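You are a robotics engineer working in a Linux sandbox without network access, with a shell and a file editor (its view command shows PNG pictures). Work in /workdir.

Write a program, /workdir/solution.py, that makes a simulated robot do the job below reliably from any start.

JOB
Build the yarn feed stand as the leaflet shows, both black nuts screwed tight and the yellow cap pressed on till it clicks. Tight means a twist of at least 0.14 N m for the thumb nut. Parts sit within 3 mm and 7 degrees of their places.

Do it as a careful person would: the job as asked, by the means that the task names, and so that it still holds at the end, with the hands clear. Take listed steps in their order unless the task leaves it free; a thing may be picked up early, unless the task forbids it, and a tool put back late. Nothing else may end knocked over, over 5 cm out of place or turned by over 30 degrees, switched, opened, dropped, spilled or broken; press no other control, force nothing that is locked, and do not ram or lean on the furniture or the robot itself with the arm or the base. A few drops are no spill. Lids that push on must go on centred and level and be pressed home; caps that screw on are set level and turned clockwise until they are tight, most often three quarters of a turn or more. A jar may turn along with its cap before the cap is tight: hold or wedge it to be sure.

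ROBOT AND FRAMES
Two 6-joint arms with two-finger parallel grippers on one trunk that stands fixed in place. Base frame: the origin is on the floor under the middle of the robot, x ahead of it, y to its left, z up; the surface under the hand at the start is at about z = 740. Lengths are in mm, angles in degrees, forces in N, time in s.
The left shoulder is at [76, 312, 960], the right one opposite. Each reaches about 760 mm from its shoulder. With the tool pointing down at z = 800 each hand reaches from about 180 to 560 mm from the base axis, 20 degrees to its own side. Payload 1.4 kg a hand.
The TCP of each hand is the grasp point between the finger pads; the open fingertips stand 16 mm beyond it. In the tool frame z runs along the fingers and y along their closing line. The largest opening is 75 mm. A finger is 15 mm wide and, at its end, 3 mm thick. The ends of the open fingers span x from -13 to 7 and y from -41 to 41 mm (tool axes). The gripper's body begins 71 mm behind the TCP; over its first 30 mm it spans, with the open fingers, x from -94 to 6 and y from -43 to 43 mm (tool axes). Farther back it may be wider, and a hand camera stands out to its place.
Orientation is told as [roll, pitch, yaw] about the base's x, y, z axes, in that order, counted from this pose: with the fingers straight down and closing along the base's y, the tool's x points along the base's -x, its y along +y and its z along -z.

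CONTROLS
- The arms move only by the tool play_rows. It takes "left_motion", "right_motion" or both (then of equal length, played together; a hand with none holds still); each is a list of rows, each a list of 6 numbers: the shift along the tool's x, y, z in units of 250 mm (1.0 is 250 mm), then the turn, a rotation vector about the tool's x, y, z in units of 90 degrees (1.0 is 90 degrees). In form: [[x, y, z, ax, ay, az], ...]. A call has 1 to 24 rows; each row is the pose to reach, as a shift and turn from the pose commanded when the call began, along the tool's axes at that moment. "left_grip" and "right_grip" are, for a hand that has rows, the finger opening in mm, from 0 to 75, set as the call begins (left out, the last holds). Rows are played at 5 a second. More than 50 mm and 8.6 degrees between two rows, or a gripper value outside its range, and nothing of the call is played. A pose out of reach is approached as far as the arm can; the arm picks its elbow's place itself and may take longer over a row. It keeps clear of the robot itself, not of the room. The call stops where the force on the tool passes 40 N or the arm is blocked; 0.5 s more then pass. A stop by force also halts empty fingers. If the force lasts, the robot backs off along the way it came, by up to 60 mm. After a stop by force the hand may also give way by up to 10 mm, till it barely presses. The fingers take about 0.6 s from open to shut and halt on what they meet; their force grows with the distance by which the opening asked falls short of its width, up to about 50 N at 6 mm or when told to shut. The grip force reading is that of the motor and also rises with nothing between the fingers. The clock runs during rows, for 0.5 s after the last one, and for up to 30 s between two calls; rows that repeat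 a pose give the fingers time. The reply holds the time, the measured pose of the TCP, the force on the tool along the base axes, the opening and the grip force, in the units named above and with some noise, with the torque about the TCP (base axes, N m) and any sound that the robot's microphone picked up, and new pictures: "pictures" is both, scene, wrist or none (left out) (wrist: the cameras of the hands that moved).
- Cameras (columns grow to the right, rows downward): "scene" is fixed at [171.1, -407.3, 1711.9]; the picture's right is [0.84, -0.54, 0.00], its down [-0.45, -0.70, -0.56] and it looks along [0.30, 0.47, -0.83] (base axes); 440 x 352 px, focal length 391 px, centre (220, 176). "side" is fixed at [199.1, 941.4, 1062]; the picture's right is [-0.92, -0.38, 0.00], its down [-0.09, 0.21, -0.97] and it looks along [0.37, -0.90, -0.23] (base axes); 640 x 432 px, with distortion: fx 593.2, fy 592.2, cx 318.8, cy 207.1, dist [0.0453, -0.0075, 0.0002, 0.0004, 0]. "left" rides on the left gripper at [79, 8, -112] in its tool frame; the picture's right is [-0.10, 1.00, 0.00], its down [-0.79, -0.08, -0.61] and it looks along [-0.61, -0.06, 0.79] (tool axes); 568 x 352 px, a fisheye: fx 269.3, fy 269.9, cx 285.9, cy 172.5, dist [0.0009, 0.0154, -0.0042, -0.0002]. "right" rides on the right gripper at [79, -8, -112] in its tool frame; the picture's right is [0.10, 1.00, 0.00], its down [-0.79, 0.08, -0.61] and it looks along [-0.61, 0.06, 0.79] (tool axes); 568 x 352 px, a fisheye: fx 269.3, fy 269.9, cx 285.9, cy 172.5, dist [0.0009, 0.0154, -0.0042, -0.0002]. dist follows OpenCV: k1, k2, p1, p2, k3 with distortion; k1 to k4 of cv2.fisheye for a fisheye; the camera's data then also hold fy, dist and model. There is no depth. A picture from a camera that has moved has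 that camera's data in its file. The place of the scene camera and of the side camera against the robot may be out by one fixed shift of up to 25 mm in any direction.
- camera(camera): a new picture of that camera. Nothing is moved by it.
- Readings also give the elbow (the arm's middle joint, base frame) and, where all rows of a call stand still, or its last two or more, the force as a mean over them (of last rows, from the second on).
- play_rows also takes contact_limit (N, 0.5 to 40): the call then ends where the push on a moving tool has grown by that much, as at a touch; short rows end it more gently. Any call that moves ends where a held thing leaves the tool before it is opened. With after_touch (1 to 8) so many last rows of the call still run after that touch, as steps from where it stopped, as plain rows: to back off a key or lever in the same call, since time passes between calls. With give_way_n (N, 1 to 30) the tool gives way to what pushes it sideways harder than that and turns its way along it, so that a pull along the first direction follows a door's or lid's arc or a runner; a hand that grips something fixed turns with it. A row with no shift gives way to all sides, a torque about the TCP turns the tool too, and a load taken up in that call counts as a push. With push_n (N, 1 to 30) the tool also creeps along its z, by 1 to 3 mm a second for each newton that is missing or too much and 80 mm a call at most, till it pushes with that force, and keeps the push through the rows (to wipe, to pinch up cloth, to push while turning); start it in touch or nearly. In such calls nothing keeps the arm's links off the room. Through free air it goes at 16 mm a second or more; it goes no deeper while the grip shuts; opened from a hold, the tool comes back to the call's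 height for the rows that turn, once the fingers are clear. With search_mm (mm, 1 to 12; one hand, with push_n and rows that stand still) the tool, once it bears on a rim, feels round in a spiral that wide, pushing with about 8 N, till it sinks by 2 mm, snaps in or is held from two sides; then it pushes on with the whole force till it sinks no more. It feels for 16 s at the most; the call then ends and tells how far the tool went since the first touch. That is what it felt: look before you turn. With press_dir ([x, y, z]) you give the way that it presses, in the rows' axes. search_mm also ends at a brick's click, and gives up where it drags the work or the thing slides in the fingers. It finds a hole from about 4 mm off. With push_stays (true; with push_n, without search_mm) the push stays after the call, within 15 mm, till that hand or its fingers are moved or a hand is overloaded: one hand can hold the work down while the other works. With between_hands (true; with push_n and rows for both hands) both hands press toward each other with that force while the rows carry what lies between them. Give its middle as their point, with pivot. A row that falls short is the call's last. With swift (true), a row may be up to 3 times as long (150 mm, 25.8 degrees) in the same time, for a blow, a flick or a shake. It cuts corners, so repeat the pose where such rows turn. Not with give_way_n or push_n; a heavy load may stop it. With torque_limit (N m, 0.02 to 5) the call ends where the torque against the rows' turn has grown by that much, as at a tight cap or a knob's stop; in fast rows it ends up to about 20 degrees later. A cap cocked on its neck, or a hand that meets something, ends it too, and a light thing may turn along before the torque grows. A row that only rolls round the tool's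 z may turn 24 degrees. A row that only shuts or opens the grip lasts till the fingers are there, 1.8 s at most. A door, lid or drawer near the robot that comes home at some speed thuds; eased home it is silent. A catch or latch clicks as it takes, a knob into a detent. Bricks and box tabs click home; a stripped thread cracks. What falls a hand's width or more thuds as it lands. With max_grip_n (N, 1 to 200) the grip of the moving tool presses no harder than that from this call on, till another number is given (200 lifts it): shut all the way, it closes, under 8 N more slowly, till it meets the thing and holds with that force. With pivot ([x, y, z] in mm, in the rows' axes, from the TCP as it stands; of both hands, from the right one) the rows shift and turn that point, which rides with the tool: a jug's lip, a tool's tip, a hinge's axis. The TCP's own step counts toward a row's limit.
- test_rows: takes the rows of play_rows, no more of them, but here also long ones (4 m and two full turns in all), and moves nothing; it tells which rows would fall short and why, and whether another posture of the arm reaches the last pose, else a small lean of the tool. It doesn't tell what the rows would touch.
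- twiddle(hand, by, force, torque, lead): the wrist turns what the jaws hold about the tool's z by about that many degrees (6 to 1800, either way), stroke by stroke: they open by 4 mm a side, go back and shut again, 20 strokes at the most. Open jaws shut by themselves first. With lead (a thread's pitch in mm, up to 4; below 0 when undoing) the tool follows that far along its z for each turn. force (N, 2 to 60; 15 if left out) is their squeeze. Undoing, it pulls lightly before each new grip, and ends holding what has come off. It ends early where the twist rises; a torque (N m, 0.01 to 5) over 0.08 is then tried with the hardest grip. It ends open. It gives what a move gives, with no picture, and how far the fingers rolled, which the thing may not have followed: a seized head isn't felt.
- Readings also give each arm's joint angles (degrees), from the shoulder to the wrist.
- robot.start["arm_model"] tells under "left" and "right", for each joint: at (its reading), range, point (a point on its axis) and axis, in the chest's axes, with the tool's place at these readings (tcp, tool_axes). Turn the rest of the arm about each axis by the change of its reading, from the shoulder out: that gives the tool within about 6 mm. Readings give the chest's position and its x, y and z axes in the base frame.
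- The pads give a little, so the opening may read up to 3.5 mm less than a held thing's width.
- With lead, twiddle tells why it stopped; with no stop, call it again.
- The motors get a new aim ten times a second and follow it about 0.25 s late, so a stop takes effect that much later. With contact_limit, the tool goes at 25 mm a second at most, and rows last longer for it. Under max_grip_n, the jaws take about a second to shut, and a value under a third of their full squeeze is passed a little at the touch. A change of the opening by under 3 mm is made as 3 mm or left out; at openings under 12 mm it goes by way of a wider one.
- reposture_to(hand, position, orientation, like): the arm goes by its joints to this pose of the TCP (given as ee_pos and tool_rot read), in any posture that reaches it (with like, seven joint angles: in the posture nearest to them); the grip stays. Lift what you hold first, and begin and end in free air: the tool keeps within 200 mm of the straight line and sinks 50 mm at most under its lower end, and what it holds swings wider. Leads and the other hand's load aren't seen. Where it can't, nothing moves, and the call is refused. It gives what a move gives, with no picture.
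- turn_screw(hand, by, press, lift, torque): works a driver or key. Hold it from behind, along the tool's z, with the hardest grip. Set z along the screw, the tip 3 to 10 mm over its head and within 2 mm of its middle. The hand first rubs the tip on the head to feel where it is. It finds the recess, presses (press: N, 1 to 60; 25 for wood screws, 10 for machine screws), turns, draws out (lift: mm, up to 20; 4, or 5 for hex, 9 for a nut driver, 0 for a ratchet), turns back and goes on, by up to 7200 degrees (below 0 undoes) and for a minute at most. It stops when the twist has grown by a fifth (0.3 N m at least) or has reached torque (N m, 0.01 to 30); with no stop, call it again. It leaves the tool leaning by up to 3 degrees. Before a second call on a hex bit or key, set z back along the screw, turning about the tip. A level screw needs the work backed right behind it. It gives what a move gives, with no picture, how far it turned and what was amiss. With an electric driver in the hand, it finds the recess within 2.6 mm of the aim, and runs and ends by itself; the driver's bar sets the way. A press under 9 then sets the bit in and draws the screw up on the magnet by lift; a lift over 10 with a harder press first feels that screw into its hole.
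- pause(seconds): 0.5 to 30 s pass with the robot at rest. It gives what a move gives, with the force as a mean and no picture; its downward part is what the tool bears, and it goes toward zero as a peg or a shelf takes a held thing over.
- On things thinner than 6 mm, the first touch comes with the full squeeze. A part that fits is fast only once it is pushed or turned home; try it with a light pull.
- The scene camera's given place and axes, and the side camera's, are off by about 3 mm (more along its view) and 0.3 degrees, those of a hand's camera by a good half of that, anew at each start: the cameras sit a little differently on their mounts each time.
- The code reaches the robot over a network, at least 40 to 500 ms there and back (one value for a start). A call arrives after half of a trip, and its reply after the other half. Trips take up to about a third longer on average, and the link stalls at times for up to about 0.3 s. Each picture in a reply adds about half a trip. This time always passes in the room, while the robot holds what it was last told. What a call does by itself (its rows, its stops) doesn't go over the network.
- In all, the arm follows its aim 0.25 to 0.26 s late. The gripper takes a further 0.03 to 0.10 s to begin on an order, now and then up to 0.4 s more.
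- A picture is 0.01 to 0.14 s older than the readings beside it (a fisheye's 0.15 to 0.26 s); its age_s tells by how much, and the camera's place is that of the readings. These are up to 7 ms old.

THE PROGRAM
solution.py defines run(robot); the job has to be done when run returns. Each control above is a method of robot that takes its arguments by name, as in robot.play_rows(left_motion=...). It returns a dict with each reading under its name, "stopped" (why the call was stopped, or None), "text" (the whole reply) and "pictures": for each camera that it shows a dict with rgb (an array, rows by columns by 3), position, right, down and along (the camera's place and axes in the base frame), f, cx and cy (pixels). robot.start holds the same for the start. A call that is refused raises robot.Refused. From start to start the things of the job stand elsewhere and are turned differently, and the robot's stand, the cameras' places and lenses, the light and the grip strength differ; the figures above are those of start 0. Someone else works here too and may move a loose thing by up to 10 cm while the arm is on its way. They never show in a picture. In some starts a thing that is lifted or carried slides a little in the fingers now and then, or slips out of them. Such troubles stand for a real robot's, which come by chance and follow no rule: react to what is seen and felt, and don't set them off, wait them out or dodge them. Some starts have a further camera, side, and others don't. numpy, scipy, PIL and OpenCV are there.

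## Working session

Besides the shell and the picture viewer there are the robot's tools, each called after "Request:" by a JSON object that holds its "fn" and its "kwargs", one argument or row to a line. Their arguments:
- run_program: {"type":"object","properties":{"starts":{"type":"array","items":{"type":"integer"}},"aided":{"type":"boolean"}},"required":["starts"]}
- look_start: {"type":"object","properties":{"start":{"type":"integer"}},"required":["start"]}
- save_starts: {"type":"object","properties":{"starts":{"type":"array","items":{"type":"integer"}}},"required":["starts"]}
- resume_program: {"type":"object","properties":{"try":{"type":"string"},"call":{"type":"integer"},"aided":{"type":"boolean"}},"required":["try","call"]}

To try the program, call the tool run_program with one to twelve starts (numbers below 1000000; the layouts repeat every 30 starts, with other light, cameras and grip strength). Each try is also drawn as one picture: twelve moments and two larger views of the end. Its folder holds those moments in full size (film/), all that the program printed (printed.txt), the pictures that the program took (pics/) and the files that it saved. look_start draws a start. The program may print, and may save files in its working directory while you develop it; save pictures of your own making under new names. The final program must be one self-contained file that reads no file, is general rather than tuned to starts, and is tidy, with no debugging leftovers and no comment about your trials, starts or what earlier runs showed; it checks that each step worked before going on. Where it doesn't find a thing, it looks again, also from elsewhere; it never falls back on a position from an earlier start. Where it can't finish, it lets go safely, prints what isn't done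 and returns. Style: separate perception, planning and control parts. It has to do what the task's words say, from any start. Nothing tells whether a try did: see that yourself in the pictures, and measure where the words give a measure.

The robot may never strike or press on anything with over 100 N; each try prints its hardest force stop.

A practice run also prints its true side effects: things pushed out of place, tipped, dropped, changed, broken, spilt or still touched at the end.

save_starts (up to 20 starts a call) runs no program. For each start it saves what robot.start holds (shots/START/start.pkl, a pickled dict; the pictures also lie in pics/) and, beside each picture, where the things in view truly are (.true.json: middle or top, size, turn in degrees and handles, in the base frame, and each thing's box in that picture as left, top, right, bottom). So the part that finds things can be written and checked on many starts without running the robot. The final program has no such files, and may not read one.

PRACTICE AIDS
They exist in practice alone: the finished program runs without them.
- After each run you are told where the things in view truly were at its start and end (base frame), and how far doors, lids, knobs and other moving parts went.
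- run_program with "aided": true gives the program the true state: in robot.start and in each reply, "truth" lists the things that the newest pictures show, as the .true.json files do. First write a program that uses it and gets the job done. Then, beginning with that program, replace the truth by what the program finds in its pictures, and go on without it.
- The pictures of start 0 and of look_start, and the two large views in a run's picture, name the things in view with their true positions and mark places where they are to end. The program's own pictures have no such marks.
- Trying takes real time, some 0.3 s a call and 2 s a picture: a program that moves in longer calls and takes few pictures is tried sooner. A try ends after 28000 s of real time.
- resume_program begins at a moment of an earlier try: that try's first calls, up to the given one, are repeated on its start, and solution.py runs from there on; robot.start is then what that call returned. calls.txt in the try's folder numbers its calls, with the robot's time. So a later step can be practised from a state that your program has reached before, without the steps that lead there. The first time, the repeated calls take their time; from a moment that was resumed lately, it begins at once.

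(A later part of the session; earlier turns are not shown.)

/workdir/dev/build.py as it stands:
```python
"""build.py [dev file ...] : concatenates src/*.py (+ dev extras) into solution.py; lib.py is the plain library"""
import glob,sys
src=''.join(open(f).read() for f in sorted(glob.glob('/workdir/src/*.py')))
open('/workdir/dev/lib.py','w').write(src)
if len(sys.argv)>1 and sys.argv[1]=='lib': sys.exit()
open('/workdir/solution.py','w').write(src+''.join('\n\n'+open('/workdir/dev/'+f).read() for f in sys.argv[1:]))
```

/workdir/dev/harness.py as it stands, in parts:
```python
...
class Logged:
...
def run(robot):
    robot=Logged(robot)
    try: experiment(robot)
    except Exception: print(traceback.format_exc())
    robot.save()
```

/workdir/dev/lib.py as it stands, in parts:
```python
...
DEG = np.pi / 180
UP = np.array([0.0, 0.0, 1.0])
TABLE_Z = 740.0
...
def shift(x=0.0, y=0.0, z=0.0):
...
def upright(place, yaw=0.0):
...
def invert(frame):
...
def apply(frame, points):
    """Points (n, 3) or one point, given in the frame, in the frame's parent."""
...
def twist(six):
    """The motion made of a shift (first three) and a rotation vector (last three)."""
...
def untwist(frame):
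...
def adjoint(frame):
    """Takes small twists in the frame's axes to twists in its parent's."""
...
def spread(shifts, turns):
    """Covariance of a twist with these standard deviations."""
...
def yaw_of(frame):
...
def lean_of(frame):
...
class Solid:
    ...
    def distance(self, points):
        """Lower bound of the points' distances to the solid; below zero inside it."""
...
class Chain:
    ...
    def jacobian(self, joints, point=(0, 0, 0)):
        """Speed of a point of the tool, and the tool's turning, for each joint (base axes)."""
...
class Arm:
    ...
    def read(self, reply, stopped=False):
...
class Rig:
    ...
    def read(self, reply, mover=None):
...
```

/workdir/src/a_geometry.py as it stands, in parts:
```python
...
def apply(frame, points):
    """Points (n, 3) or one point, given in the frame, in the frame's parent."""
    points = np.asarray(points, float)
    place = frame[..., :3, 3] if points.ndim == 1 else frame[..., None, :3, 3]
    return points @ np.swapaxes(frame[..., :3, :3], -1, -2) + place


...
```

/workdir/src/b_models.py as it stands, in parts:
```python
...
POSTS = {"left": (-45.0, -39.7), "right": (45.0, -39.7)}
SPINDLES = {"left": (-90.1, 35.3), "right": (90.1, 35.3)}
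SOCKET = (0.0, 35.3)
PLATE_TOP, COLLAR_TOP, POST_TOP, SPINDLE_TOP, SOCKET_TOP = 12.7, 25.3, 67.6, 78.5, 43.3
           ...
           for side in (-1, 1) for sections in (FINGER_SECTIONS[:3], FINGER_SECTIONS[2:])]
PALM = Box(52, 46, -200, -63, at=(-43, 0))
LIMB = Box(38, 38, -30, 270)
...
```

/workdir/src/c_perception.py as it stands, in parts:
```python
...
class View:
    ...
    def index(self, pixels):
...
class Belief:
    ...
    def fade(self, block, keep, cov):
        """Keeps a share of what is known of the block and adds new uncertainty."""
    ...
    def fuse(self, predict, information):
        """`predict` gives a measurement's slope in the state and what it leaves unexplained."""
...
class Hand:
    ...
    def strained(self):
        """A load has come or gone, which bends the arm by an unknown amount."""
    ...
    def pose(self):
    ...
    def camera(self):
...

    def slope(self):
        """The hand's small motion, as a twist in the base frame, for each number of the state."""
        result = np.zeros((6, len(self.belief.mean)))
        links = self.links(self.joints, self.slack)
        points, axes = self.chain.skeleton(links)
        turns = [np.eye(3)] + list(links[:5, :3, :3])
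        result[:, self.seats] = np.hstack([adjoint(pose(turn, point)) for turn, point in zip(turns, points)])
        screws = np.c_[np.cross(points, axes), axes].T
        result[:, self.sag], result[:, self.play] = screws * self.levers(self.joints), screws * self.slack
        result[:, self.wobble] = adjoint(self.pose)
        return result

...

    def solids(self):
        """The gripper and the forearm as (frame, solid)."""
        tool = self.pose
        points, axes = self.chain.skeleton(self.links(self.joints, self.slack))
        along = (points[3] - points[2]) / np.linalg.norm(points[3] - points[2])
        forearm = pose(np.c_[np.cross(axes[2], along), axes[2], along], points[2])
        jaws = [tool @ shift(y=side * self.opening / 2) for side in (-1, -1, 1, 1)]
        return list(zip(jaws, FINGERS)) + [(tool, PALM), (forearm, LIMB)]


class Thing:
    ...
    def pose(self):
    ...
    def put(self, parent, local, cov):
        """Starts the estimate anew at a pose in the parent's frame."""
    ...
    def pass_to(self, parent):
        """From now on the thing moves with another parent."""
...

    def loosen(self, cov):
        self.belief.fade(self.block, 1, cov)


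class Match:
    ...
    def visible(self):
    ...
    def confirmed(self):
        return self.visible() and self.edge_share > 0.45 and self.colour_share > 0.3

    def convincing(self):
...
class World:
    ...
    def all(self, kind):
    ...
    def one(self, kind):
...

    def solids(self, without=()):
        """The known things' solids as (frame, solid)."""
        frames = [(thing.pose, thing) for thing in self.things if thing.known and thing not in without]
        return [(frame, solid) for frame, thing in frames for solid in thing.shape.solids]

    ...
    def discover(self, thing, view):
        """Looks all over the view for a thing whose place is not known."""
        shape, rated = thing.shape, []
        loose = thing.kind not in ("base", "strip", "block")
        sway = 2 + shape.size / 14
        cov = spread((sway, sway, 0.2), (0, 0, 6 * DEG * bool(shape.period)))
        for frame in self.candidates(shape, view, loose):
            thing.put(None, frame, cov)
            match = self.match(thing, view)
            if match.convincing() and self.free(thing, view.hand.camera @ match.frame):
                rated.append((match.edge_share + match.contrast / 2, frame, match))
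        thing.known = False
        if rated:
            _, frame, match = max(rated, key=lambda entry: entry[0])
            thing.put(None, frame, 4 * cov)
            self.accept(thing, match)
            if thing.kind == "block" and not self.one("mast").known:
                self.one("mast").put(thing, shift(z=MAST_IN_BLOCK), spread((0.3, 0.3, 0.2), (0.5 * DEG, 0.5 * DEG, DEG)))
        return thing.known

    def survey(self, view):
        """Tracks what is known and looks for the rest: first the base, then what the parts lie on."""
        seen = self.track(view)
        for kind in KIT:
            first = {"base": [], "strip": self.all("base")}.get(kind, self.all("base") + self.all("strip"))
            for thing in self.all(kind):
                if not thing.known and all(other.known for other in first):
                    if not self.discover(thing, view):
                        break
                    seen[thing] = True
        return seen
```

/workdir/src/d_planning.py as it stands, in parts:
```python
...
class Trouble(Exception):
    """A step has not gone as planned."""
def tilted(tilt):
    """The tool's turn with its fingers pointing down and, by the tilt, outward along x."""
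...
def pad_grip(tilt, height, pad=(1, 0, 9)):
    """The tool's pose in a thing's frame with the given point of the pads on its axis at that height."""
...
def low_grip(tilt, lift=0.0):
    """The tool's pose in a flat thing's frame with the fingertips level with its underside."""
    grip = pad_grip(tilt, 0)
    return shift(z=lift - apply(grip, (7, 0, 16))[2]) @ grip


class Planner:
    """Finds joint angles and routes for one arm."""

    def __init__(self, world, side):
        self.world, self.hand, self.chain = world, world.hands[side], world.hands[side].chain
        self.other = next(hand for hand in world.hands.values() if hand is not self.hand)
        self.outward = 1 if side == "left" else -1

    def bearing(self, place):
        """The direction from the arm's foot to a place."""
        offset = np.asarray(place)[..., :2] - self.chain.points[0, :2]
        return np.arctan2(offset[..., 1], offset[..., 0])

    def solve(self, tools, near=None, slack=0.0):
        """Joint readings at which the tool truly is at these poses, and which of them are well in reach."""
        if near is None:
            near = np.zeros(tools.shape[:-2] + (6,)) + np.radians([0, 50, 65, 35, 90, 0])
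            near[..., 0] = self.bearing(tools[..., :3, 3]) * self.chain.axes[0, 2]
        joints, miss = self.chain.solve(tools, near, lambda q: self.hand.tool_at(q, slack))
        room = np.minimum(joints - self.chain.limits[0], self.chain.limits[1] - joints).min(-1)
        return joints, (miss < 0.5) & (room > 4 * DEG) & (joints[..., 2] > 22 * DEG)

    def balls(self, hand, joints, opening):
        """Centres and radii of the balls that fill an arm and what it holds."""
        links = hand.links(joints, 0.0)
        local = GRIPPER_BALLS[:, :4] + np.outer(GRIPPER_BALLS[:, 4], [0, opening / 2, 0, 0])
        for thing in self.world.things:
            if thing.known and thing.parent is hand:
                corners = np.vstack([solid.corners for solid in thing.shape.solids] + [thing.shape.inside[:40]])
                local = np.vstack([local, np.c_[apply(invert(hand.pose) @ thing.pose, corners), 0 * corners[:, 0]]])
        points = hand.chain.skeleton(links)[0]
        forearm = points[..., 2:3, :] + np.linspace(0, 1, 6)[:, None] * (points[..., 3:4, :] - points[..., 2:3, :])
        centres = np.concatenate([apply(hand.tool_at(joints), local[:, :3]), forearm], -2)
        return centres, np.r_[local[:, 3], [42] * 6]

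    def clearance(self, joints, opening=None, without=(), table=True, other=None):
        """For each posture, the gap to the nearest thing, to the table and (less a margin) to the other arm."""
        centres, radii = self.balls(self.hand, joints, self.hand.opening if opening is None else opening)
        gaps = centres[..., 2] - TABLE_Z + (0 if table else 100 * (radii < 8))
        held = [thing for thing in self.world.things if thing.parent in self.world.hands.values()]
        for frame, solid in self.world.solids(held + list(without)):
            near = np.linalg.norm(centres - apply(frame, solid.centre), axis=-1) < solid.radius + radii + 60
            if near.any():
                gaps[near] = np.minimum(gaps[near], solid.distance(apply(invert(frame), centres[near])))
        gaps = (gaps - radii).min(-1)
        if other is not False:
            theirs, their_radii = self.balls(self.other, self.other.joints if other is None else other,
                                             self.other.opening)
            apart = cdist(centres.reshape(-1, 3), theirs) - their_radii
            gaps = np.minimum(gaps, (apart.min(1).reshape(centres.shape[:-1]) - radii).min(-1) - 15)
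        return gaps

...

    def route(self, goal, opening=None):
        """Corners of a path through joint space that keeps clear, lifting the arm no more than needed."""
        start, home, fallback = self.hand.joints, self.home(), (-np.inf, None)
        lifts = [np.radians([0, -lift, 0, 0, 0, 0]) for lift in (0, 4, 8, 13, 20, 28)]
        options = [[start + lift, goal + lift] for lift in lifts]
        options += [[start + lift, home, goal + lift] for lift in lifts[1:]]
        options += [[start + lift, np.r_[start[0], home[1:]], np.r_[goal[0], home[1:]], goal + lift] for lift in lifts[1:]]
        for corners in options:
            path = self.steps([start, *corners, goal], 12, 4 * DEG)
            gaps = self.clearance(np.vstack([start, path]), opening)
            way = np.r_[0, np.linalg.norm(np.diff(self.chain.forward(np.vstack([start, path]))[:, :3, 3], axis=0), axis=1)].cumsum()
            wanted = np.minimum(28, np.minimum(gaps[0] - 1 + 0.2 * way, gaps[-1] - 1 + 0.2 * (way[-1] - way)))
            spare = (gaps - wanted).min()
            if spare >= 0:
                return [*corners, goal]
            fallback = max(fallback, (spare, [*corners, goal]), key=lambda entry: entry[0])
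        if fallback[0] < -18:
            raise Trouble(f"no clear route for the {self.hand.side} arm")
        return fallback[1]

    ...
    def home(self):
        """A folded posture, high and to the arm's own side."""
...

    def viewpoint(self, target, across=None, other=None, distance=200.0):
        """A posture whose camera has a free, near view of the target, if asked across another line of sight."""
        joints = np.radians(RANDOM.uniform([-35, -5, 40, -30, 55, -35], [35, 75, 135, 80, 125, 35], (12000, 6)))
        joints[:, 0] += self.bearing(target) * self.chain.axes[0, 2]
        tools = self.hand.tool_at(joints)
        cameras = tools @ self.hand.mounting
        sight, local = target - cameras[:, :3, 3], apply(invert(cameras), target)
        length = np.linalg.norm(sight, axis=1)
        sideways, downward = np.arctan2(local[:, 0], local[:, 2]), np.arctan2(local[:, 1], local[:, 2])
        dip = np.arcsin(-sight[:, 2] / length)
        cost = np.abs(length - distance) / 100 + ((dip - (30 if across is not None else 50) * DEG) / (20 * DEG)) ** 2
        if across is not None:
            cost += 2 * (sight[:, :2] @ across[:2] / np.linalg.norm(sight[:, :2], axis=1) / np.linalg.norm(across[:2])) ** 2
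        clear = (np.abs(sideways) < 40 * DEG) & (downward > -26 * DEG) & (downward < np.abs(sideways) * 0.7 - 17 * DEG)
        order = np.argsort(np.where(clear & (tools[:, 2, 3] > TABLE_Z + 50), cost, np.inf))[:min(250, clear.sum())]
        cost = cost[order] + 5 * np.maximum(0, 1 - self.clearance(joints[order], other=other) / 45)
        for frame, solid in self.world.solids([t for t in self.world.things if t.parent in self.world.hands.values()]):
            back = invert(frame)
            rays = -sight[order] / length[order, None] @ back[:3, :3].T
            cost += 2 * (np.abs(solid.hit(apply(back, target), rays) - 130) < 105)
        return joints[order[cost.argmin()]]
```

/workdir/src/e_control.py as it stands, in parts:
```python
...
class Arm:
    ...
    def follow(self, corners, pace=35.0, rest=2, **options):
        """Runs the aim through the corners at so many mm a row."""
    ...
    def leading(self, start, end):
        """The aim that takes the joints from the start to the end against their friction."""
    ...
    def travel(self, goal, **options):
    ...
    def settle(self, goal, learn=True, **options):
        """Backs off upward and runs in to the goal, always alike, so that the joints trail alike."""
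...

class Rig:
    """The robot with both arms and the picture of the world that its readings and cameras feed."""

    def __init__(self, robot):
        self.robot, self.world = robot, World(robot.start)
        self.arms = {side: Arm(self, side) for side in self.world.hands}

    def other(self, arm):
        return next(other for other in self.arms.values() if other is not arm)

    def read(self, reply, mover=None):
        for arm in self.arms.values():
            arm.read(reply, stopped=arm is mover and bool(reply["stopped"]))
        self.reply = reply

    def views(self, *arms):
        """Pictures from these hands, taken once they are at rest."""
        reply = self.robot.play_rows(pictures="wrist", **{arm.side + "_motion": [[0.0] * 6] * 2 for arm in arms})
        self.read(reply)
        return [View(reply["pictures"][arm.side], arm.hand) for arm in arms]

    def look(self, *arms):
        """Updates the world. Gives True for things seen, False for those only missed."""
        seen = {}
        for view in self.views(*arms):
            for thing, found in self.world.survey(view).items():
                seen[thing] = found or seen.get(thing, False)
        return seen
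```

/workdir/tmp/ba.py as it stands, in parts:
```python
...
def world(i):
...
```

View /workdir/tmp/m.png

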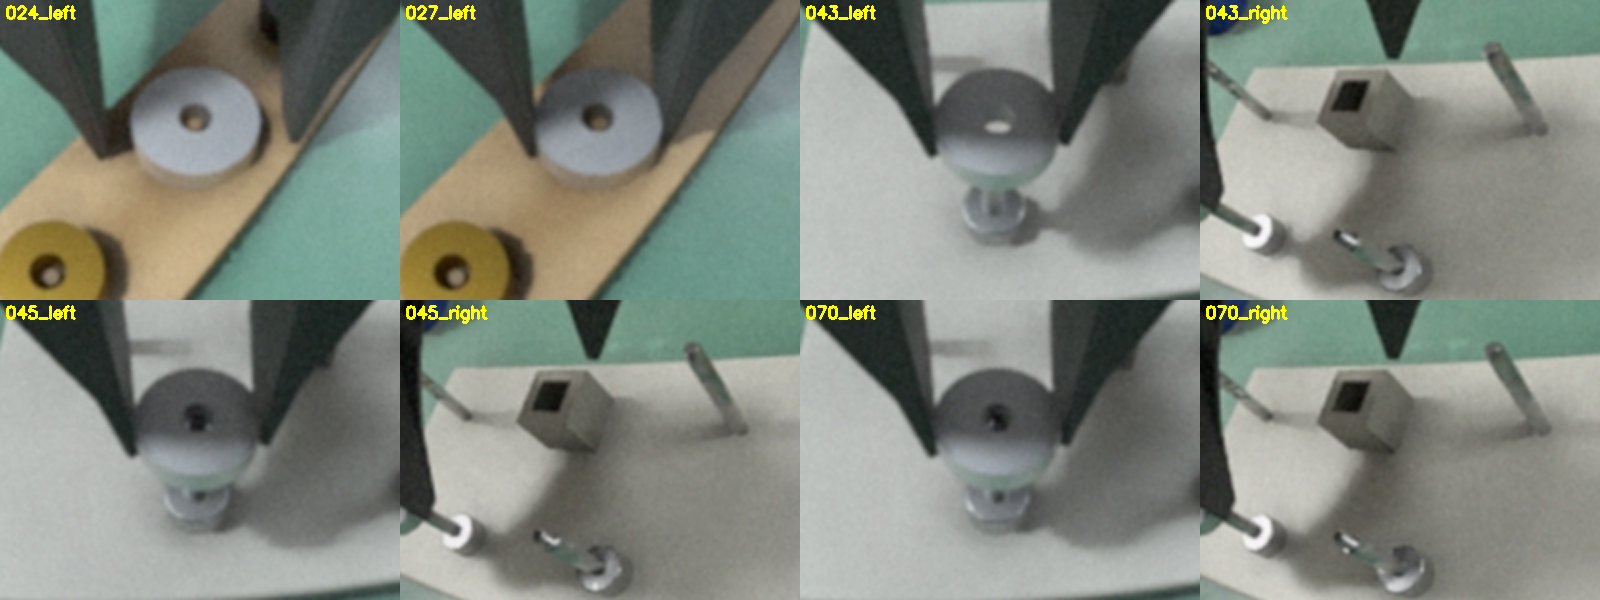

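```bash
cd /workdir/src && python3 - <<'EOF'
p='c_perception.py'; s=open(p).read()
s=s.replace('''    def solids(self):
        """The gripper and the forearm''','''    def touches(self, point, height):
        """Takes in that a point of the tool rests on a surface of this height."""
        def predict():
            place = apply(self.pose, point)
            return np.r_[UP, np.cross(place, UP)][None] @ self.slope(), np.array([height - place[2]])

        self.belief.fuse(predict, np.eye(1) / 0.6 ** 2)

    def solids(self):
        """The gripper and the forearm''')
s=s.replace('''    def loosen(self, cov):
        self.belief.fade(self.block, 1, cov)
''','''    def loosen(self, cov, axes=None):
        """Adds uncertainty, given in the thing's own axes or about another frame."""
        carry = np.eye(6) if axes is None else adjoint(invert(self.pose) @ axes)
        self.belief.fade(self.block, 1, carry @ cov @ carry.T)

    def centred_in(self, hand):
        """Takes in that the fingers have shut evenly on the thing."""
        def predict():
            frame = self.pose @ shift(z=(invert(self.pose) @ hand.pose)[2, 3].clip(0, self.shape.height))
            local = invert(hand.pose) @ frame
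            slope = adjoint(pose(local[:3, :3], [0, 0, 0])) @ adjoint(invert(frame)) @ (self.slope() - hand.slope())
            return slope[1:2], -local[1:2, 3]

        self.belief.fuse(predict, np.eye(1) / 0.6 ** 2)
''')
s=s.replace('''        return self.visible() and self.edge_share > 0.45 and self.colour_share > 0.3
''','''        return self.visible() and self.edge_share > 0.45 and self.edge_share + self.colour_share / 2 > 0.7
''')
open(p,'w').write(s)

p='d_planning.py'; s=open(p).read()
s=s.replace('''    grip = pad_grip(tilt, 0)
    return shift(z=lift - apply(grip, (7, 0, 16))[2]) @ grip
''','''    grip = pad_grip(tilt, 0)
    return shift(z=lift - apply(grip, FINGERTIP)[2]) @ grip


class Handling:
    """How a kind of part is held: its grips, its width, the squeeze, and whether the tips go down to the ground."""

    def __init__(self, grips, width, squeeze, grounded=False):
        self.grips, self.width, self.squeeze, self.grounded = grips, width, squeeze, grounded
        self.opening = min(75.0, width + (16 if width < 36 else 30))


def handling_of(thing):
    shape = thing.shape
    if thing.kind == "mast":
        return Handling([pad_grip(tilt * DEG, 128, (-6, 0, -4)) for tilt in range(30, 81, 5)], 18, 40)
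    if thing.kind.endswith("cone"):
        return Handling([pad_grip(tilt * DEG, 66, (-3, 0, 0)) for tilt in range(20, 81, 5)], 42, 22)
    lift = 2.5 if thing.kind == "thumb nut" else 0.0
    return Handling([low_grip(tilt * DEG, lift) for tilt in range(0, 51, 5)], 2 * shape.radius, 25, not lift)


class Place:
    """Where a part goes: on an upright axis of its carrier, entering at one height and resting at another."""

    def __init__(self, carrier, at, mouth, rest):
        self.carrier, self.at, self.mouth, self.rest = carrier, at, mouth, rest

    def frame(self, height):
        return self.carrier.pose @ shift(*self.at, height)

    def offset(self, thing):
        """The thing's foot, seen from where it is to rest."""
        return (invert(self.frame(self.rest)) @ thing.pose)[:3, 3]
''')
s=s.replace('''    def route(self, goal, opening=None):''','''    def turned(self, shape, frame):
        """The frame at each yaw at which the shape looks the same; round shapes get yaws that suit the arm."""
        if shape.period:
            return frame @ upright([0, 0, 0], np.arange(0, 2 * np.pi - 0.1, shape.period))
        return frame @ upright([0, 0, 0], self.bearing(frame[:3, 3]) - yaw_of(frame) + np.arange(-50, 51, 10) * DEG)

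    def costs(self, frames, grips, heights, opening, without):
        """For each grip and frame, the cost of holding a thing there and at the given heights above."""
        tools = np.array([[frames @ shift(z=height) @ grip for height in heights] for grip in grips])
        return self.best(tools, opening, without)[1].max(1)

    def grasp(self, thing, handling, place):
        """The cost of the best grip for both taking the thing and putting it in place, that grip, and its yaw."""
        here = self.turned(thing.shape, thing.pose)
        there = self.turned(thing.shape, place.frame(place.rest))
        grips = np.array(handling.grips)
        taking = self.costs(here, grips, (0, 35), handling.opening, self.world.below(thing))
        putting = self.costs(there, grips, (0, place.mouth - place.rest + 5), handling.opening, self.world.below(thing, place))
        cost = taking.min(1) + putting.min(1) + (np.arccos(-grips[:, 2, 2]) / (70 * DEG)) ** 2
        best = cost.argmin()
        return cost[best], invert(thing.pose) @ here[taking[best].argmin()] @ grips[best]

    def carrying(self, thing, handling, place):
        """The held thing's best yaw at its place, as a turn from the carrier's frame."""
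        grip = invert(thing.pose) @ self.hand.pose
        facing = upright([0, 0, 0], 0.0 if thing.shape.period else np.pi / 2 - np.arctan2(grip[1, 1], grip[0, 1]))
        there = self.turned(thing.shape, place.frame(place.rest)) @ facing
        costs = self.costs(there, [grip], (0, place.mouth - place.rest + 5), handling.opening, self.world.below(thing, place))[0]
        if not np.isfinite(costs.min()):
            raise Trouble(f"the {thing.kind} cannot be brought to its place with this grip")
        return invert(place.frame(place.rest)) @ there[costs.argmin()]

    def route(self, goal, opening=None):''')
s=s.replace('''        centres, radii = self.balls(self.hand, joints, self.hand.opening if opening is None else opening)
        gaps = centres[..., 2] - TABLE_Z + (0 if table else 100 * (radii < 8))
        held = [thing for thing in self.world.things if thing.parent in self.world.hands.values()]
        for frame, solid in self.world.solids(held + list(without)):
            near = np.linalg.norm(centres - apply(frame, solid.centre), axis=-1) < solid.radius + radii + 60
''','''        centres, radii = self.balls(self.hand, joints, self.hand.opening if opening is None else opening)
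        counted = radii >= (3.6 if touching else 0)
        gaps = centres[..., 2] - TABLE_Z + 100 * ~counted
        for frame, solid in self.world.solids(self.world.held()):
            near = np.linalg.norm(centres - apply(frame, solid.centre), axis=-1) < solid.radius + radii + 60
            if any(solid in thing.shape.solids and np.allclose(frame, thing.pose) for thing in touching):
                near &= counted
''')
s=s.replace('''    def clearance(self, joints, opening=None, without=(), table=True, other=None):''','''    def clearance(self, joints, opening=None, touching=(), other=None):''')
open(p,'w').write(s)
EOF
sed -i 's/^PALM = Box/FINGERTIP = (7.0, 0.0, 16.0)\nPALM = Box/' b_models.py; grep -n "def clearance" -A22 d_planning.py
```

```text
94:    def clearance(self, joints, opening=None, touching=(), other=None):
95-        """For each posture, the gap to the nearest thing, to the table and (less a margin) to the other arm."""
96-        centres, radii = self.balls(self.hand, joints, self.hand.opening if opening is None else opening)
97-        counted = radii >= (3.6 if touching else 0)
98-        gaps = centres[..., 2] - TABLE_Z + 100 * ~counted
99-        for frame, solid in self.world.solids(self.world.held()):
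100-            near = np.linalg.norm(centres - apply(frame, solid.centre), axis=-1) < solid.radius + radii + 60
101-            if any(solid in thing.shape.solids and np.allclose(frame, thing.pose) for thing in touching):
102-                near &= counted
103-            if near.any():
104-                gaps[near] = np.minimum(gaps[near], solid.distance(apply(invert(frame), centres[near])))
105-        gaps = (gaps - radii).min(-1)
106-        if other is not False:
107-            theirs, their_radii = self.balls(self.other, self.other.joints if other is None else other,
108-                                             self.other.opening)
109-            apart = cdist(centres.reshape(-1, 3), theirs) - their_radii
110-            gaps = np.minimum(gaps, (apart.min(1).reshape(centres.shape[:-1]) - radii).min(-1) - 15)
111-        return gaps
112-
113-    def best(self, tools, opening, without=(), wanted=8.0):
114-        """Joint angles for each of the tool poses and a cost: low where the arm has room and is at ease."""
115-        joints, reached = self.solve(tools)
116-        cost = np.full(reached.shape, np.inf)
```

```bash
cd /workdir/src && python3 - <<'EOF'
p='d_planning.py'; s=open(p).read()
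a=s.index('    def clearance('); b=s.index('    def route(')
s=s[:a]+'''    def clearance(self, joints, opening=None, working=False):
        """For each posture, the gap to the nearest thing, the table and (less a margin) the other arm.

        At work the other arm will make way, and the fingertips and the held thing may touch what they work on.
        """
        centres, radii = self.balls(self.hand, joints, self.hand.opening if opening is None else opening)
        excused = 100 * (working & (radii < 3.6))
        gaps = centres[..., 2] - TABLE_Z + excused
        for thing in self.world.standing():
            frame, ground = thing.pose, thing.fitted or thing.kind in FIXTURES
            near = np.linalg.norm(centres - apply(frame, thing.shape.centre), axis=-1) < thing.shape.size + radii + 60
            near &= (excused == 0) | (not ground)
            if near.any():
                points = apply(invert(frame), centres[near])
                gaps[near] = np.min([gaps[near]] + [solid.distance(points) for solid in thing.shape.solids], axis=0)
        gaps = (gaps - radii).min(-1)
        if not working:
            theirs, their_radii = self.balls(self.other, self.other.joints, self.other.opening)
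            apart = cdist(centres.reshape(-1, 3), theirs) - their_radii
            gaps = np.minimum(gaps, (apart.min(1).reshape(centres.shape[:-1]) - radii).min(-1) - 15)
        return gaps

    def cost(self, tools, opening):
        """For each tool pose a cost that is low where the arm has room and is at ease."""
        joints, reached = self.solve(tools)
        cost = np.full(reached.shape, np.inf)
        if reached.any():
            q = joints[reached]
            gaps = self.clearance(q, opening, working=True)
            cost[reached] = (np.where(gaps < 0.5, np.inf, 3 * np.maximum(0, 1 - gaps / 10) ** 2)
                             + (q[:, 5] / (80 * DEG)) ** 2 + ((q[:, 4] - 90 * DEG) / (40 * DEG)) ** 2
                             + np.maximum(0, (55 * DEG - q[:, 2]) / (20 * DEG)) ** 2)
        return cost

    def turned(self, shape, frame):
        """The frame at each yaw at which the shape looks the same; round shapes get yaws that suit the arm."""
        if shape.period:
            return frame @ upright([0, 0, 0], np.arange(0, 2 * np.pi - 0.1, shape.period))
        return frame @ upright([0, 0, 0], self.bearing(frame[:3, 3]) - yaw_of(frame) + np.arange(-50, 51, 10) * DEG)

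    def holding_cost(self, frames, grips, rise, opening):
        """For each grip and frame, the cost of holding a thing there and so much higher."""
        tools = np.array([[frames @ shift(z=height) @ grip for height in (0, rise)] for grip in grips])
        return self.cost(tools, opening).max(1)

    def grasp(self, thing, handling, place=None):
        """The best grip for taking the thing and for putting it in its place, and that grip's cost."""
        here, grips = self.turned(thing.shape, thing.pose), np.array(handling.grips)
        taking = self.holding_cost(here, grips, 30, handling.opening)
        cost = taking.min(1) + (np.arccos(-grips[:, 2, 2]) / (70 * DEG)) ** 2
        if place:
            there = self.turned(thing.shape, place.frame(place.rest))
            cost += self.holding_cost(there, grips, place.mouth - place.rest + 5, handling.opening).min(1)
        best = cost.argmin()
        return invert(thing.pose) @ here[taking[best].argmin()] @ grips[best], cost[best]

    def facing(self, thing, handling, place):
        """The held thing's best yaw at its place, as a turn from the carrier's axes."""
        grip, rest = invert(thing.pose) @ self.hand.pose, place.frame(place.rest)
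        there = self.turned(thing.shape, rest)
        if not thing.shape.period:
            there = there @ upright([0, 0, 0], np.pi / 2 - np.arctan2(grip[1, 1], grip[0, 1]))
        costs = self.holding_cost(there, [grip], place.mouth - place.rest + 5, handling.opening)[0]
        if not np.isfinite(costs.min()):
            raise Trouble(f"the {thing.kind} cannot be brought to its place with this grip")
        return invert(rest) @ there[costs.argmin()]

'''+s[b:]
s=s.replace('''        for thing in self.world.things:
            if thing.known and thing.parent is hand:
''','''        for thing in self.world.things:
            if thing.known and thing.held_by() is hand:
''')
s=s.replace("def viewpoint(self, target, across=None, other=None, distance=200.0):","def viewpoint(self, target, across=None, distance=200.0):")
s=s.replace("self.clearance(joints[order], other=other)","self.clearance(joints[order])")
s=s.replace("self.world.solids([t for t in self.world.things if t.parent in self.world.hands.values()]):","self.world.solids([thing for thing in self.world.things if thing.held_by()]):")
open(p,'w').write(s)
p='c_perception.py'; s=open(p).read()
s=s.replace('''    def slope(self):
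        result = np.zeros((6, len(self.belief.mean))) if self.parent is None''','''    def held_by(self):
        return self.parent if isinstance(self.parent, Hand) else None

    def slope(self):
        result = np.zeros((6, len(self.belief.mean))) if self.parent is None''')
s=s.replace('''    def solids(self, without=()):''','''    def standing(self):
        return [thing for thing in self.things if thing.known and not thing.held_by()]

    def solids(self, without=()):''')
s=s.replace('''thing.kind not in ("base", "strip", "block")''','thing.kind not in FIXTURES')
open(p,'w').write(s)
p='b_models.py'; s=open(p).read()
s=s.replace('KIT = {','FIXTURES = ("base", "strip", "block")\nKIT = {')
open(p,'w').write(s)
p='e_control.py'; s=open(p).read()
s=s.replace('''

class Rig:''','''
    def reach(self, tool):
        """The readings at which a fine move leaves the tool truly at this pose."""
        joints, reached = self.plan.solve(tool, slack=-np.clip(self.lead, -0.45 * DEG, 0.45 * DEG))
        if not reached:
            raise Trouble(f"a pose is out of the {self.side} arm's reach")
        return joints

    def glide(self, tool, pace=10.0, **options):
        """Takes the tool along a straight line to a nearby pose."""
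        start, corners = self.hand.pose, [self.hand.joints]
        way = untwist(invert(start) @ tool)
        count = int(np.linalg.norm(way[:3]) / 20 + np.linalg.norm(way[3:]) / (12 * DEG)) + 1
        for share in np.arange(1, count + 1) / count:
            corners.append(self.plan.solve(start @ twist(way * share), corners[-1], self.hand.slack)[0])
        first = corners[0] + 0.7 * (self.leading(corners[0], corners[1]) - corners[1])
        self.follow([first] + [self.leading(a, b) for a, b in zip(corners, corners[1:])], pace, **options)

    def rise(self, height, **options):
        self.glide(shift(z=height) @ self.hand.pose, **options)

    def swing(self, point):
        """How a point of the base frame that rides with the tool moves as the shoulder alone turns downward."""
        return self.chain.jacobian(self.hand.joints, apply(invert(self.hand.pose), point))[:3, 1]

    def dip(self, angle):
        """Turns the shoulder alone; the other joints' friction keeps them where they are."""
        aim = self.aim + angle * np.eye(6)[1]
        self.follow([aim], pace=3.0)


class Rig:''')
open(p,'w').write(s)
EOF
cat > f_job.py <<'EOF'


# ======================================================================================
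# Job
# ======================================================================================

def note(*words):
    pass


class Job:
    def __init__(self, robot):
        self.rig = Rig(robot)
        self.world, self.arms = self.rig.world, self.rig.arms
        self.base = self.world.one("base")

    # ---------------------------------------------------------------- finding

    def survey(self):
        for arm in self.arms.values():
            arm.grip(0)
        for yaw, tilt, x, y in ((0, 0, 290, 220), (-20, 8, 410, 120)):
            for arm in self.arms.values():
                side = arm.plan.outward
                arm.travel(arm.reach(upright([x, y * side, TABLE_Z + 220], yaw * side * DEG) @ pose(tilted(tilt * DEG), [0, 0, 0])))
                self.rig.look(arm)
        for arm in self.arms.values():
            arm.travel(arm.plan.home())
        note("unknown", [thing.kind for thing in self.world.things if not thing.known])

    def watch(self, arm, target):
        """Brings the other hand's camera to where it sees the target across this hand's line of sight."""
        other = self.rig.other(arm)
        other.travel(other.plan.viewpoint(target, target - arm.hand.camera[:3, 3]), opening=0)

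    # ---------------------------------------------------------------- taking

    def take(self, arm, thing, handling, grip):
        look, hand = self.rig.look, arm.hand
        arm.travel(arm.reach(thing.pose @ grip) - 2.5 * arm.run_in, opening=handling.opening)
        if not look(arm).get(thing):
            raise Trouble(f"the {thing.kind} is not where it was")
        for attempt in range(4):
            foot = thing.pose[:3, 3]
            down = arm.swing(foot)
            above = down / down[2] * (5 if handling.grounded else 0)
            arm.settle(arm.reach(shift(*above) @ thing.pose @ grip))
            if not look(arm).get(thing):
                raise Trouble(f"the {thing.kind} is not where it was")
            miss = untwist(invert(shift(*above) @ thing.pose @ grip) @ hand.pose)
            note("take", thing.kind, miss[:3], miss[3:] / DEG)
            if np.linalg.norm(miss[:3]) < (2.5 if handling.grounded else 1.5):
                break
        if handling.grounded:
            arm.dip(0.7 * DEG + 9 / -down[2])
            note("  down", (hand.pose @ invert(grip))[:3, 3] - thing.pose[:3, 3], arm.force)
        arm.grip(0, max_grip_n=handling.squeeze)
        hand.strained()
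        thing.loosen(spread((2, 2, 0.1), (0.3 * DEG, 0.3 * DEG, 4 * DEG * bool(thing.shape.period))))
        seen = look(arm).get(thing)
        note("  shut", seen, hand.opening, (invert(hand.pose) @ thing.pose)[:3, 3], (hand.pose @ invert(grip))[:3, 3] - thing.pose[:3, 3])
        if not (seen and abs(hand.opening - handling.width + 1) < 4):
            raise Trouble(f"the fingers did not get the {thing.kind}")
        thing.centred_in(hand)
        if handling.grounded:
            hand.touches(FINGERTIP, thing.pose[2, 3])
        thing.pass_to(hand)
        arm.rise(38 if thing.kind == "mast" else 22)
        hand.strained()

    # ---------------------------------------------------------------- fitting

    def aim_error(self, arm, thing, place):
        """Where the shoulder's swing would take the thing's foot past the mouth, and the foot's height over it."""
        offset = thing.pose[:3, 3] - place.frame(place.mouth)[:3, 3]
        down = arm.swing(thing.pose[:3, 3])
        return np.r_[(offset - down * (offset[2] + 1) / down[2])[:2], offset[2]]

    def holding(self, arm, thing, frame):
        return arm.reach(frame @ invert(thing.pose) @ arm.hand.pose)

    def line_up(self, arm, thing, place, facing, tolerance):
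        for _ in range(5):
            for _ in range(5):
                down = arm.swing(thing.pose[:3, 3])
                arm.settle(self.holding(arm, thing, shift(*(down / down[2] * 5)) @ place.frame(place.mouth - 1) @ facing))
                note("     settle", self.aim_error(arm, thing, place))
                if np.hypot(*self.aim_error(arm, thing, place)[:2]) < tolerance:
                    break
            seen = self.rig.look(*self.arms.values())
            note("   look", seen.get(thing), seen.get(place.carrier), self.aim_error(arm, thing, place),
                 untwist(invert(place.frame(place.mouth) @ facing) @ thing.pose)[3:] / DEG)
            if np.hypot(*self.aim_error(arm, thing, place)[:2]) < tolerance + 0.2:
                return

    def engage(self, arm, thing, place):
        lever = -arm.swing(thing.pose[:3, 3])[2]
        arm.dip((self.aim_error(arm, thing, place)[2] + 4) / lever)
        for _ in range(4):
            note("   engage", place.offset(thing) - (place.mouth - place.rest) * UP, arm.force)
            if self.aim_error(arm, thing, place)[2] < -2.5:
                return True
            arm.dip(0.45 * DEG)
        return self.aim_error(arm, thing, place)[2] < -2.5

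    def lower(self, arm, thing, place, facing):
        for _ in range(6):
            height = place.offset(thing)[2]
            if height < 1.0:
                break
            goal = place.frame(place.rest + max(height - 25, -2.5)) @ facing
            arm.glide(goal @ invert(thing.pose) @ arm.hand.pose, pace=6)
            note("   lower", place.offset(thing), arm.force)

    def present(self, arm, thing, handling, place):
        facing = arm.plan.facing(thing, handling, place)
        arm.travel(self.holding(arm, thing, place.frame(place.mouth + 8) @ facing) - arm.run_in)
        self.watch(arm, place.frame(place.mouth)[:3, 3])
        thing.loosen(spread((1, 0.3, 1), (0.7 * DEG, 2 * DEG, 0.7 * DEG)), arm.hand.pose)
        seen = self.rig.look(*self.arms.values())
        note("present", thing.kind, seen.get(thing), (invert(arm.hand.pose) @ thing.pose)[:3, 3], arm.hand.opening)
        return facing

    def release(self, arm, thing, handling, place):
        frame = invert(place.frame(place.rest)) @ thing.pose
        arm.grip(handling.opening)
        thing.put(place.carrier, shift(*place.at, place.rest) @ upright([0, 0, 0], yaw_of(frame)),
                  spread((0.7, 0.7, 1.5), (DEG, DEG, 2 * DEG * bool(thing.shape.period))))
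        thing.fitted = True
        arm.rise(25)
        arm.hand.strained()
        seen = self.rig.look(*self.arms.values())
        note("released", seen.get(thing), place.offset(thing), lean_of(thing.pose) / DEG)

    def fit(self, arm, thing, place):
        handling = handling_of(thing)
        other = self.rig.other(arm)
        other.travel(other.plan.home())
        grip, cost = arm.plan.grasp(thing, handling, place)
        note("plan", arm.side, thing.kind, round(cost, 2), round(np.arccos(-grip[2, 2]) / DEG))
        self.take(arm, thing, handling, grip)
        facing = self.present(arm, thing, handling, place)
        for _ in range(3):
            self.line_up(arm, thing, place, facing, 0.9)
            if self.engage(arm, thing, place):
                break
        else:
            raise Trouble(f"the {thing.kind} does not go on")
        self.lower(arm, thing, place, facing)
        self.release(arm, thing, handling, place)

    def part(self, kind, side):
        loose = [thing for thing in self.world.all(kind) if thing.known and not thing.fitted]
        return max(loose, key=lambda thing: thing.pose[1, 3] * self.arms[side].plan.outward)
EOF
cd ..; python3 - <<'EOF'
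p='dev/harness.py'; s=open(p).read()
a=s.index('def survey'); b=s.index('def run')
s=s[:a]+'''CUR=[None]
def note(*w): print('[%d]'%CUR[0].n,*w)
'''+s[b:].replace("robot=Logged(robot)","robot=Logged(robot); CUR[0]=robot")
open(p,'w').write(s)
EOF
cat > dev/exp8.py <<'EOF'
def experiment(robot):
    j=Job(robot); j.survey(); z=COLLAR_TOP
    for kind,h in(('tension disc',9),('wax ring',12),('brass weight',10)):
        j.fit(j.arms['left'],j.part(kind,'left'),Place(j.base,POSTS['left'],POST_TOP,z)); z+=h
    for s in('left','right'):
        j.fit(j.arms[s],j.part('cone seat',s),Place(j.base,SPINDLES[s],SPINDLE_TOP,PLATE_TOP))
    j.fit(j.arms['right'],j.world.one('red cone'),Place(j.base,SPINDLES['left'],SPINDLE_TOP,PLATE_TOP+11))
    j.fit(j.arms['left'],j.world.one('blue cone'),Place(j.base,SPINDLES['right'],SPINDLE_TOP,PLATE_TOP+11))
    j.fit(j.arms['right'],j.world.one('mast'),Place(j.base,SOCKET,SOCKET_TOP,PLATE_TOP))
EOF
python3 dev/build.py harness.py exp8.py
```

```text
(no output)
```

Request:
{"fn": "run_program", "kwargs": {
  "starts": [1]
}}

```text
start 1: the program ran to its end; ended at 31 s after 13 calls; force stops 0; side effects: none; picture: runs/010_start1/film.png
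truly, at the start (base frame, mm): feed stand base middle [491.0, 25.0, 779.0], turned -92.0 degrees; tension disc middle [358.0, 319.0, 752.0], turned -79.0 degrees; wax ring middle [379.0, 211.0, 754.0], turned -79.0 degrees; brass weight middle [348.0, 373.0, 753.0], turned -79.0 degrees; cone seat middle [493.0, 231.0, 745.0], turned -91.0 degrees; yarn cone middle [620.0, -274.0, 785.0], turned -99.0 degrees; tension disc middle [408.0, -264.0, 752.0], turned -62.0 degrees; wax ring middle [357.0, -167.0, 754.0], turned -62.0 degrees; brass weight middle [434.0, -313.0, 753.0], turned -62.0 degrees; cone seat middle [613.0, -163.0, 745.0], turned -92.0 degrees; yarn cone middle [637.0, 242.0, 785.0], turned -100.0 degrees; square mast middle [712.0, -121.0, 837.0], turned -114.0 degrees; guide bar middle [574.0, 415.0, 747.0], turned -118.0 degrees; thumb nut middle [368.0, 265.0, 754.0], turned -79.0 degrees; thumb nut middle [383.0, -216.0, 754.0], turned -62.0 degrees; mast cap middle [530.0, -228.0, 748.0], turned -91.0 degrees
truly, at the end (base frame, mm): feed stand base middle [491.0, 25.0, 779.0], turned -92.0 degrees; tension disc middle [358.0, 319.0, 752.0], turned -79.0 degrees; wax ring middle [379.0, 211.0, 754.0], turned -79.0 degrees; brass weight middle [348.0, 373.0, 753.0], turned -79.0 degrees; cone seat middle [493.0, 231.0, 745.0], turned -91.0 degrees; yarn cone middle [620.0, -274.0, 785.0], turned -99.0 degrees; tension disc middle [408.0, -264.0, 752.0], turned -62.0 degrees; wax ring middle [357.0, -167.0, 754.0], turned -62.0 degrees; brass weight middle [434.0, -313.0, 753.0], turned -62.0 degrees; cone seat middle [613.0, -163.0, 745.0], turned -92.0 degrees; yarn cone middle [637.0, 242.0, 785.0], turned -100.0 degrees; square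 mast middle [712.0, -121.0, 837.0], turned -114.0 degrees; guide bar middle [574.0, 415.0, 747.0], turned -118.0 degrees; thumb nut middle [368.0, 265.0, 754.0], turned -79.0 degrees; thumb nut middle [383.0, -216.0, 754.0], turned -62.0 degrees; mast cap middle [530.0, -228.0, 748.0], turned -91.0 degrees
[12] unknown []
Traceback (most recent call last):
  File "solution.py", line 1435, in run
    try: experiment(robot)
         ~~~~~~~~~~^^^^^^^
  File "solution.py", line 1443, in experiment
    j.fit(j.arms['left'],j.part(kind,'left'),Place(j.base,POSTS['left'],POST_TOP,z)); z+=h
    ~~~~~^^^^^^^^^^^^^^^^^^^^^^^^^^^^^^^^^^^^^^^^^^^^^^^^^^^^^^^^^^^^^^^^^^^^^^^^^^^
  File "solution.py", line 1399, in fit
    grip, cost = arm.plan.grasp(thing, handling, place)
                 ~~~~~~~~~~~~~~^^^^^^^^^^^^^^^^^^^^^^^^
  File "solution.py", line 1054, in grasp
    taking = self.holding_cost(here, grips, 30, handling.opening)
  File "solution.py", line 1049, in holding_cost
    return self.cost(tools, opening).max(1)
           ~~~~~~~~~^^^^^^^^^^^^^^^^
  File "solution.py", line 1030, in cost
    joints, reached = self.solve(tools)
                      ~~~~~~~~~~^^^^^^^
  File "solution.py", line 989, in solve
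    joints, miss = self.chain.solve(tools, near, lambda q: self.hand.tool_at(q, slack))
                   ~~~~~~~~~~~~~~~~^^^^^^^^^^^^^^^^^^^^^^^^^^^^^^^^^^^^^^^^^^^^^^^^^^^^
  File "solution.py", line 232, in solve
    miss = untwist(pose(turn, targets[..., :3, 3] - tool[..., :3, 3])) * weight
           ~~~~~~~^^^^^^^^^^^^^^^^^^^^^^^^^^^^^^^^^^^^^^^^^^^^^^^^^^^^
  File "solution.py", line 76, in untwist
    turn = Rotation.from_matrix(frame[..., :3, :3]).as_rotvec()
           ~~~~~~~~~~~~~~~~~~~~^^^^^^^^^^^^^^^^^^^^
  File "scipy/spatial/transform/_rotation.pyx", line 1128, in scipy.spatial.transform._rotation.Rotation.from_matrix
ValueError: Expected `matrix` to have shape (3, 3) or (N, 3, 3), got (11, 2, 11, 3, 3)
```

```bash
cd /workdir; python3 - <<'EOF'
p='src/a_geometry.py'; s=open(p).read()
s=s.replace('''    turn = Rotation.from_matrix(frame[..., :3, :3]).as_rotvec()
    return np.concatenate([frame[..., :3, 3], turn], axis=-1)''','''    place = frame[..., :3, 3]
    turn = Rotation.from_matrix(frame[..., :3, :3].reshape(-1, 3, 3)).as_rotvec()
    return np.concatenate([place, turn.reshape(place.shape)], axis=-1)''')
open(p,'w').write(s)
EOF
wc -l src/*; cat > dev/replay.py <<'EOF'
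"""replay.py RUN [code to run at the end]: runs solution.py against a run's logged replies"""
import sys,glob,pickle,os,time
os.environ['OMP_NUM_THREADS']=os.environ['OPENBLAS_NUM_THREADS']='1'
d=sorted(glob.glob('/workdir/runs/'+sys.argv[1]+'*'))[-1]
S,LOG=pickle.load(open(d+'/log.pkl','rb'))
class End(BaseException): pass
class Fake:
    class Refused(Exception): pass
    start=S; n=0; stop=int(os.environ.get('STOP',len(LOG)))
    def __getattr__(s,name):
        def f(**k):
            if s.n>=s.stop: raise End
            r=LOG[s.n][2]; s.n+=1; return r
        return f
os.makedirs('/tmp/rp',exist_ok=True); os.chdir('/tmp/rp')
G={}; exec(compile(open(os.environ.get('SOL','/workdir/solution.py')).read(),'solution.py','exec'),G)
if os.environ.get('PRE'): exec(os.environ['PRE'],G)
t=time.time()
try: G['run'](Fake())
except End: print('log ended',round(time.time()-t),'s')
if len(sys.argv)>2: G['LOG']=LOG; exec(sys.argv[2],G)
EOF
python3 dev/build.py harness.py exp8.py; python3 dev/replay.py 010
```

```text
  241 src/a_geometry.py
  118 src/b_models.py
  554 src/c_perception.py
  216 src/d_planning.py
  132 src/e_control.py
  154 src/f_job.py
 1415 total
[12] unknown []
[13] plan left tension disc 0.11 5
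log ended 7 s
```

Request:
{"fn": "run_program", "kwargs": {
  "starts": [1]
}}

```text
start 1: the program ran to its end; ended at 675 s after 263 calls; force stops 0; side effects: none; picture: runs/011_start1/film.png
truly, at the start (base frame, mm): feed stand base middle [491.0, 25.0, 779.0], turned -92.0 degrees; tension disc middle [358.0, 319.0, 752.0], turned -79.0 degrees; wax ring middle [379.0, 211.0, 754.0], turned -79.0 degrees; brass weight middle [348.0, 373.0, 753.0], turned -79.0 degrees; cone seat middle [493.0, 231.0, 745.0], turned -91.0 degrees; yarn cone middle [620.0, -274.0, 785.0], turned -99.0 degrees; tension disc middle [408.0, -264.0, 752.0], turned -62.0 degrees; wax ring middle [357.0, -167.0, 754.0], turned -62.0 degrees; brass weight middle [434.0, -313.0, 753.0], turned -62.0 degrees; cone seat middle [613.0, -163.0, 745.0], turned -92.0 degrees; yarn cone middle [637.0, 242.0, 785.0], turned -100.0 degrees; square mast middle [712.0, -121.0, 837.0], turned -114.0 degrees; guide bar middle [574.0, 415.0, 747.0], turned -118.0 degrees; thumb nut middle [368.0, 265.0, 754.0], turned -79.0 degrees; thumb nut middle [383.0, -216.0, 754.0], turned -62.0 degrees; mast cap middle [530.0, -228.0, 748.0], turned -91.0 degrees
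truly, at the end (base frame, mm): feed stand base middle [491.0, 25.0, 779.0], turned -92.0 degrees; tension disc middle [453.0, 70.0, 770.0], turned -123.0 degrees; wax ring middle [453.0, 71.0, 781.0], turned -79.0 degrees; brass weight middle [452.0, 71.0, 792.0], turned -113.0 degrees; cone seat middle [529.0, 113.0, 759.0], turned -103.0 degrees; yarn cone middle [529.0, 115.0, 810.0], turned -59.0 degrees; tension disc middle [408.0, -264.0, 752.0], turned -62.0 degrees; wax ring middle [357.0, -167.0, 754.0], turned -62.0 degrees; brass weight middle [434.0, -313.0, 753.0], turned -62.0 degrees; cone seat middle [524.0, -66.0, 759.0], turned -80.0 degrees; yarn cone middle [523.0, -67.0, 810.0], turned -132.0 degrees; square mast middle [526.0, 24.0, 846.0], turned -92.0 degrees; guide bar middle [574.0, 415.0, 747.0], turned -118.0 degrees; thumb nut middle [367.0, 266.0, 754.0], turned -79.0 degrees; thumb nut middle [383.0, -216.0, 754.0], turned -62.0 degrees; mast cap middle [530.0, -228.0, 748.0], turned -91.0 degrees
0.27 2.97] [ 0.28 -0.1  -0.13]
[198]    engage [1.46 1.04 2.67] [-5.21  4.47  0.58]
[199]    engage [1.49 2.05 2.27] [-4.85  4.23  1.21]
[200]    engage [ 1.3   1.   -8.51] [-2.77  1.97 -0.08]
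[201]    lower [ 0.1   0.33 25.83] [ 0.68 -0.58  1.24]
[202]    lower [0.22 0.28 4.16] [-0.32 -0.43  2.72]
[203]    lower [0.53 0.82 3.92] [-2.39  1.25  2.75]
[204]    lower [0.81 1.07 4.06] [-1.49  0.57  2.41]
[205]    lower [1.32 1.09 3.96] [-1.9   1.11  2.92]
[206]    lower [1.42 1.8  3.94] [-1.96  1.38  3.12]
[209] released True [-0.13 -0.67  2.05] 4.632188633837317
[211] plan right mast 4.08 70
[216] take mast [-4.31  0.41 -0.15] [-0.13 -0.55  0.43]
[218] take mast [-2.37  0.24  0.42] [-0.11 -0.42  0.31]
[220] take mast [-0.43  0.42 -0.11] [-0.06 -0.26 -0.12]
[222]   shut True 17.7 [116.65  -0.74  38.22] [ 2.36 -0.29  1.71]
[226] present mast True [117.07  -0.48  38.27] 17.7
[227]      settle [-1.02 -2.45  0.14]
[228]      settle [-1.54  0.3  -1.33]
[229]      settle [-1.   -0.29 -1.59]
[230]      settle [-3.14 -0.93  0.7 ]
[231]      settle [-2.57 -0.9   0.71]
[232]    look True True [-2.31 -2.01  1.34] [ 0.63  0.47 -0.28]
[233]      settle [-1.13 -0.06  1.17]
[234]      settle [0.55 0.89 1.5 ]
[235]      settle [-1.07 -0.02  2.4 ]
[236]      settle [-1.09 -1.3   3.26]
[237]      settle [ 0.42 -0.43  3.55]
[238]    look True True [0.45 0.84 2.33] [ 0.26 -0.31  0.02]
[239]    engage [-2.98  1.81  0.18] [-3.19 -2.92 -0.37]
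[240]    engage [-3.19  2.42  0.04] [-3.48 -2.93  0.52]
[241]    engage [-4.43  4.11  0.04] [-3.72 -3.46  1.26]
[242]    engage [-5.41  5.75  0.01] [-3.64 -2.95  1.73]
[244]      settle [-0.94 -0.63  4.5 ]
[245]      settle [-0.09 -0.74  4.04]
[246]    look True True [ 0.85 -0.67  3.94] [-0.14  0.16 -0.2 ]
[247]    engage [-1.88  3.93  0.47] [-3.56 -2.92 -0.25]
[248]    engage [-1.93  4.33  0.32] [-3.29 -2.7   1.22]
[249]    engage [-2.15  5.61  0.09] [-3.68 -3.15  1.86]
[250]    engage [-1.71  7.28  0.05] [-3.9  -3.45  2.48]
[252]      settle [1.35 0.64 5.22]
[253]      settle [-0.32 -0.05  2.55]
[254]    look True True [-0.34  1.04  2.24] [ 0.22 -0.02  0.39]
[255]    engage [-2.19  0.79 -0.62] [-2.7  -2.56 -0.32]
[256]    engage [-1.69  0.79 -2.18] [-4.84 -4.1   1.  ]
[257]    engage [-1.66  0.75 -2.24] [-4.77 -3.27  1.78]
[258]    engage [-1.24  1.87 -2.67] [-5.02 -3.85  3.19]
[259]    lower [-0.43  0.27  1.03] [0.68 0.54 0.76]
[260]    lower [-0.45  0.86  0.73] [-0.82  0.34  3.08]
[263] released True [ 0.56 -0.13  1.06] 0.46826863293631976
```

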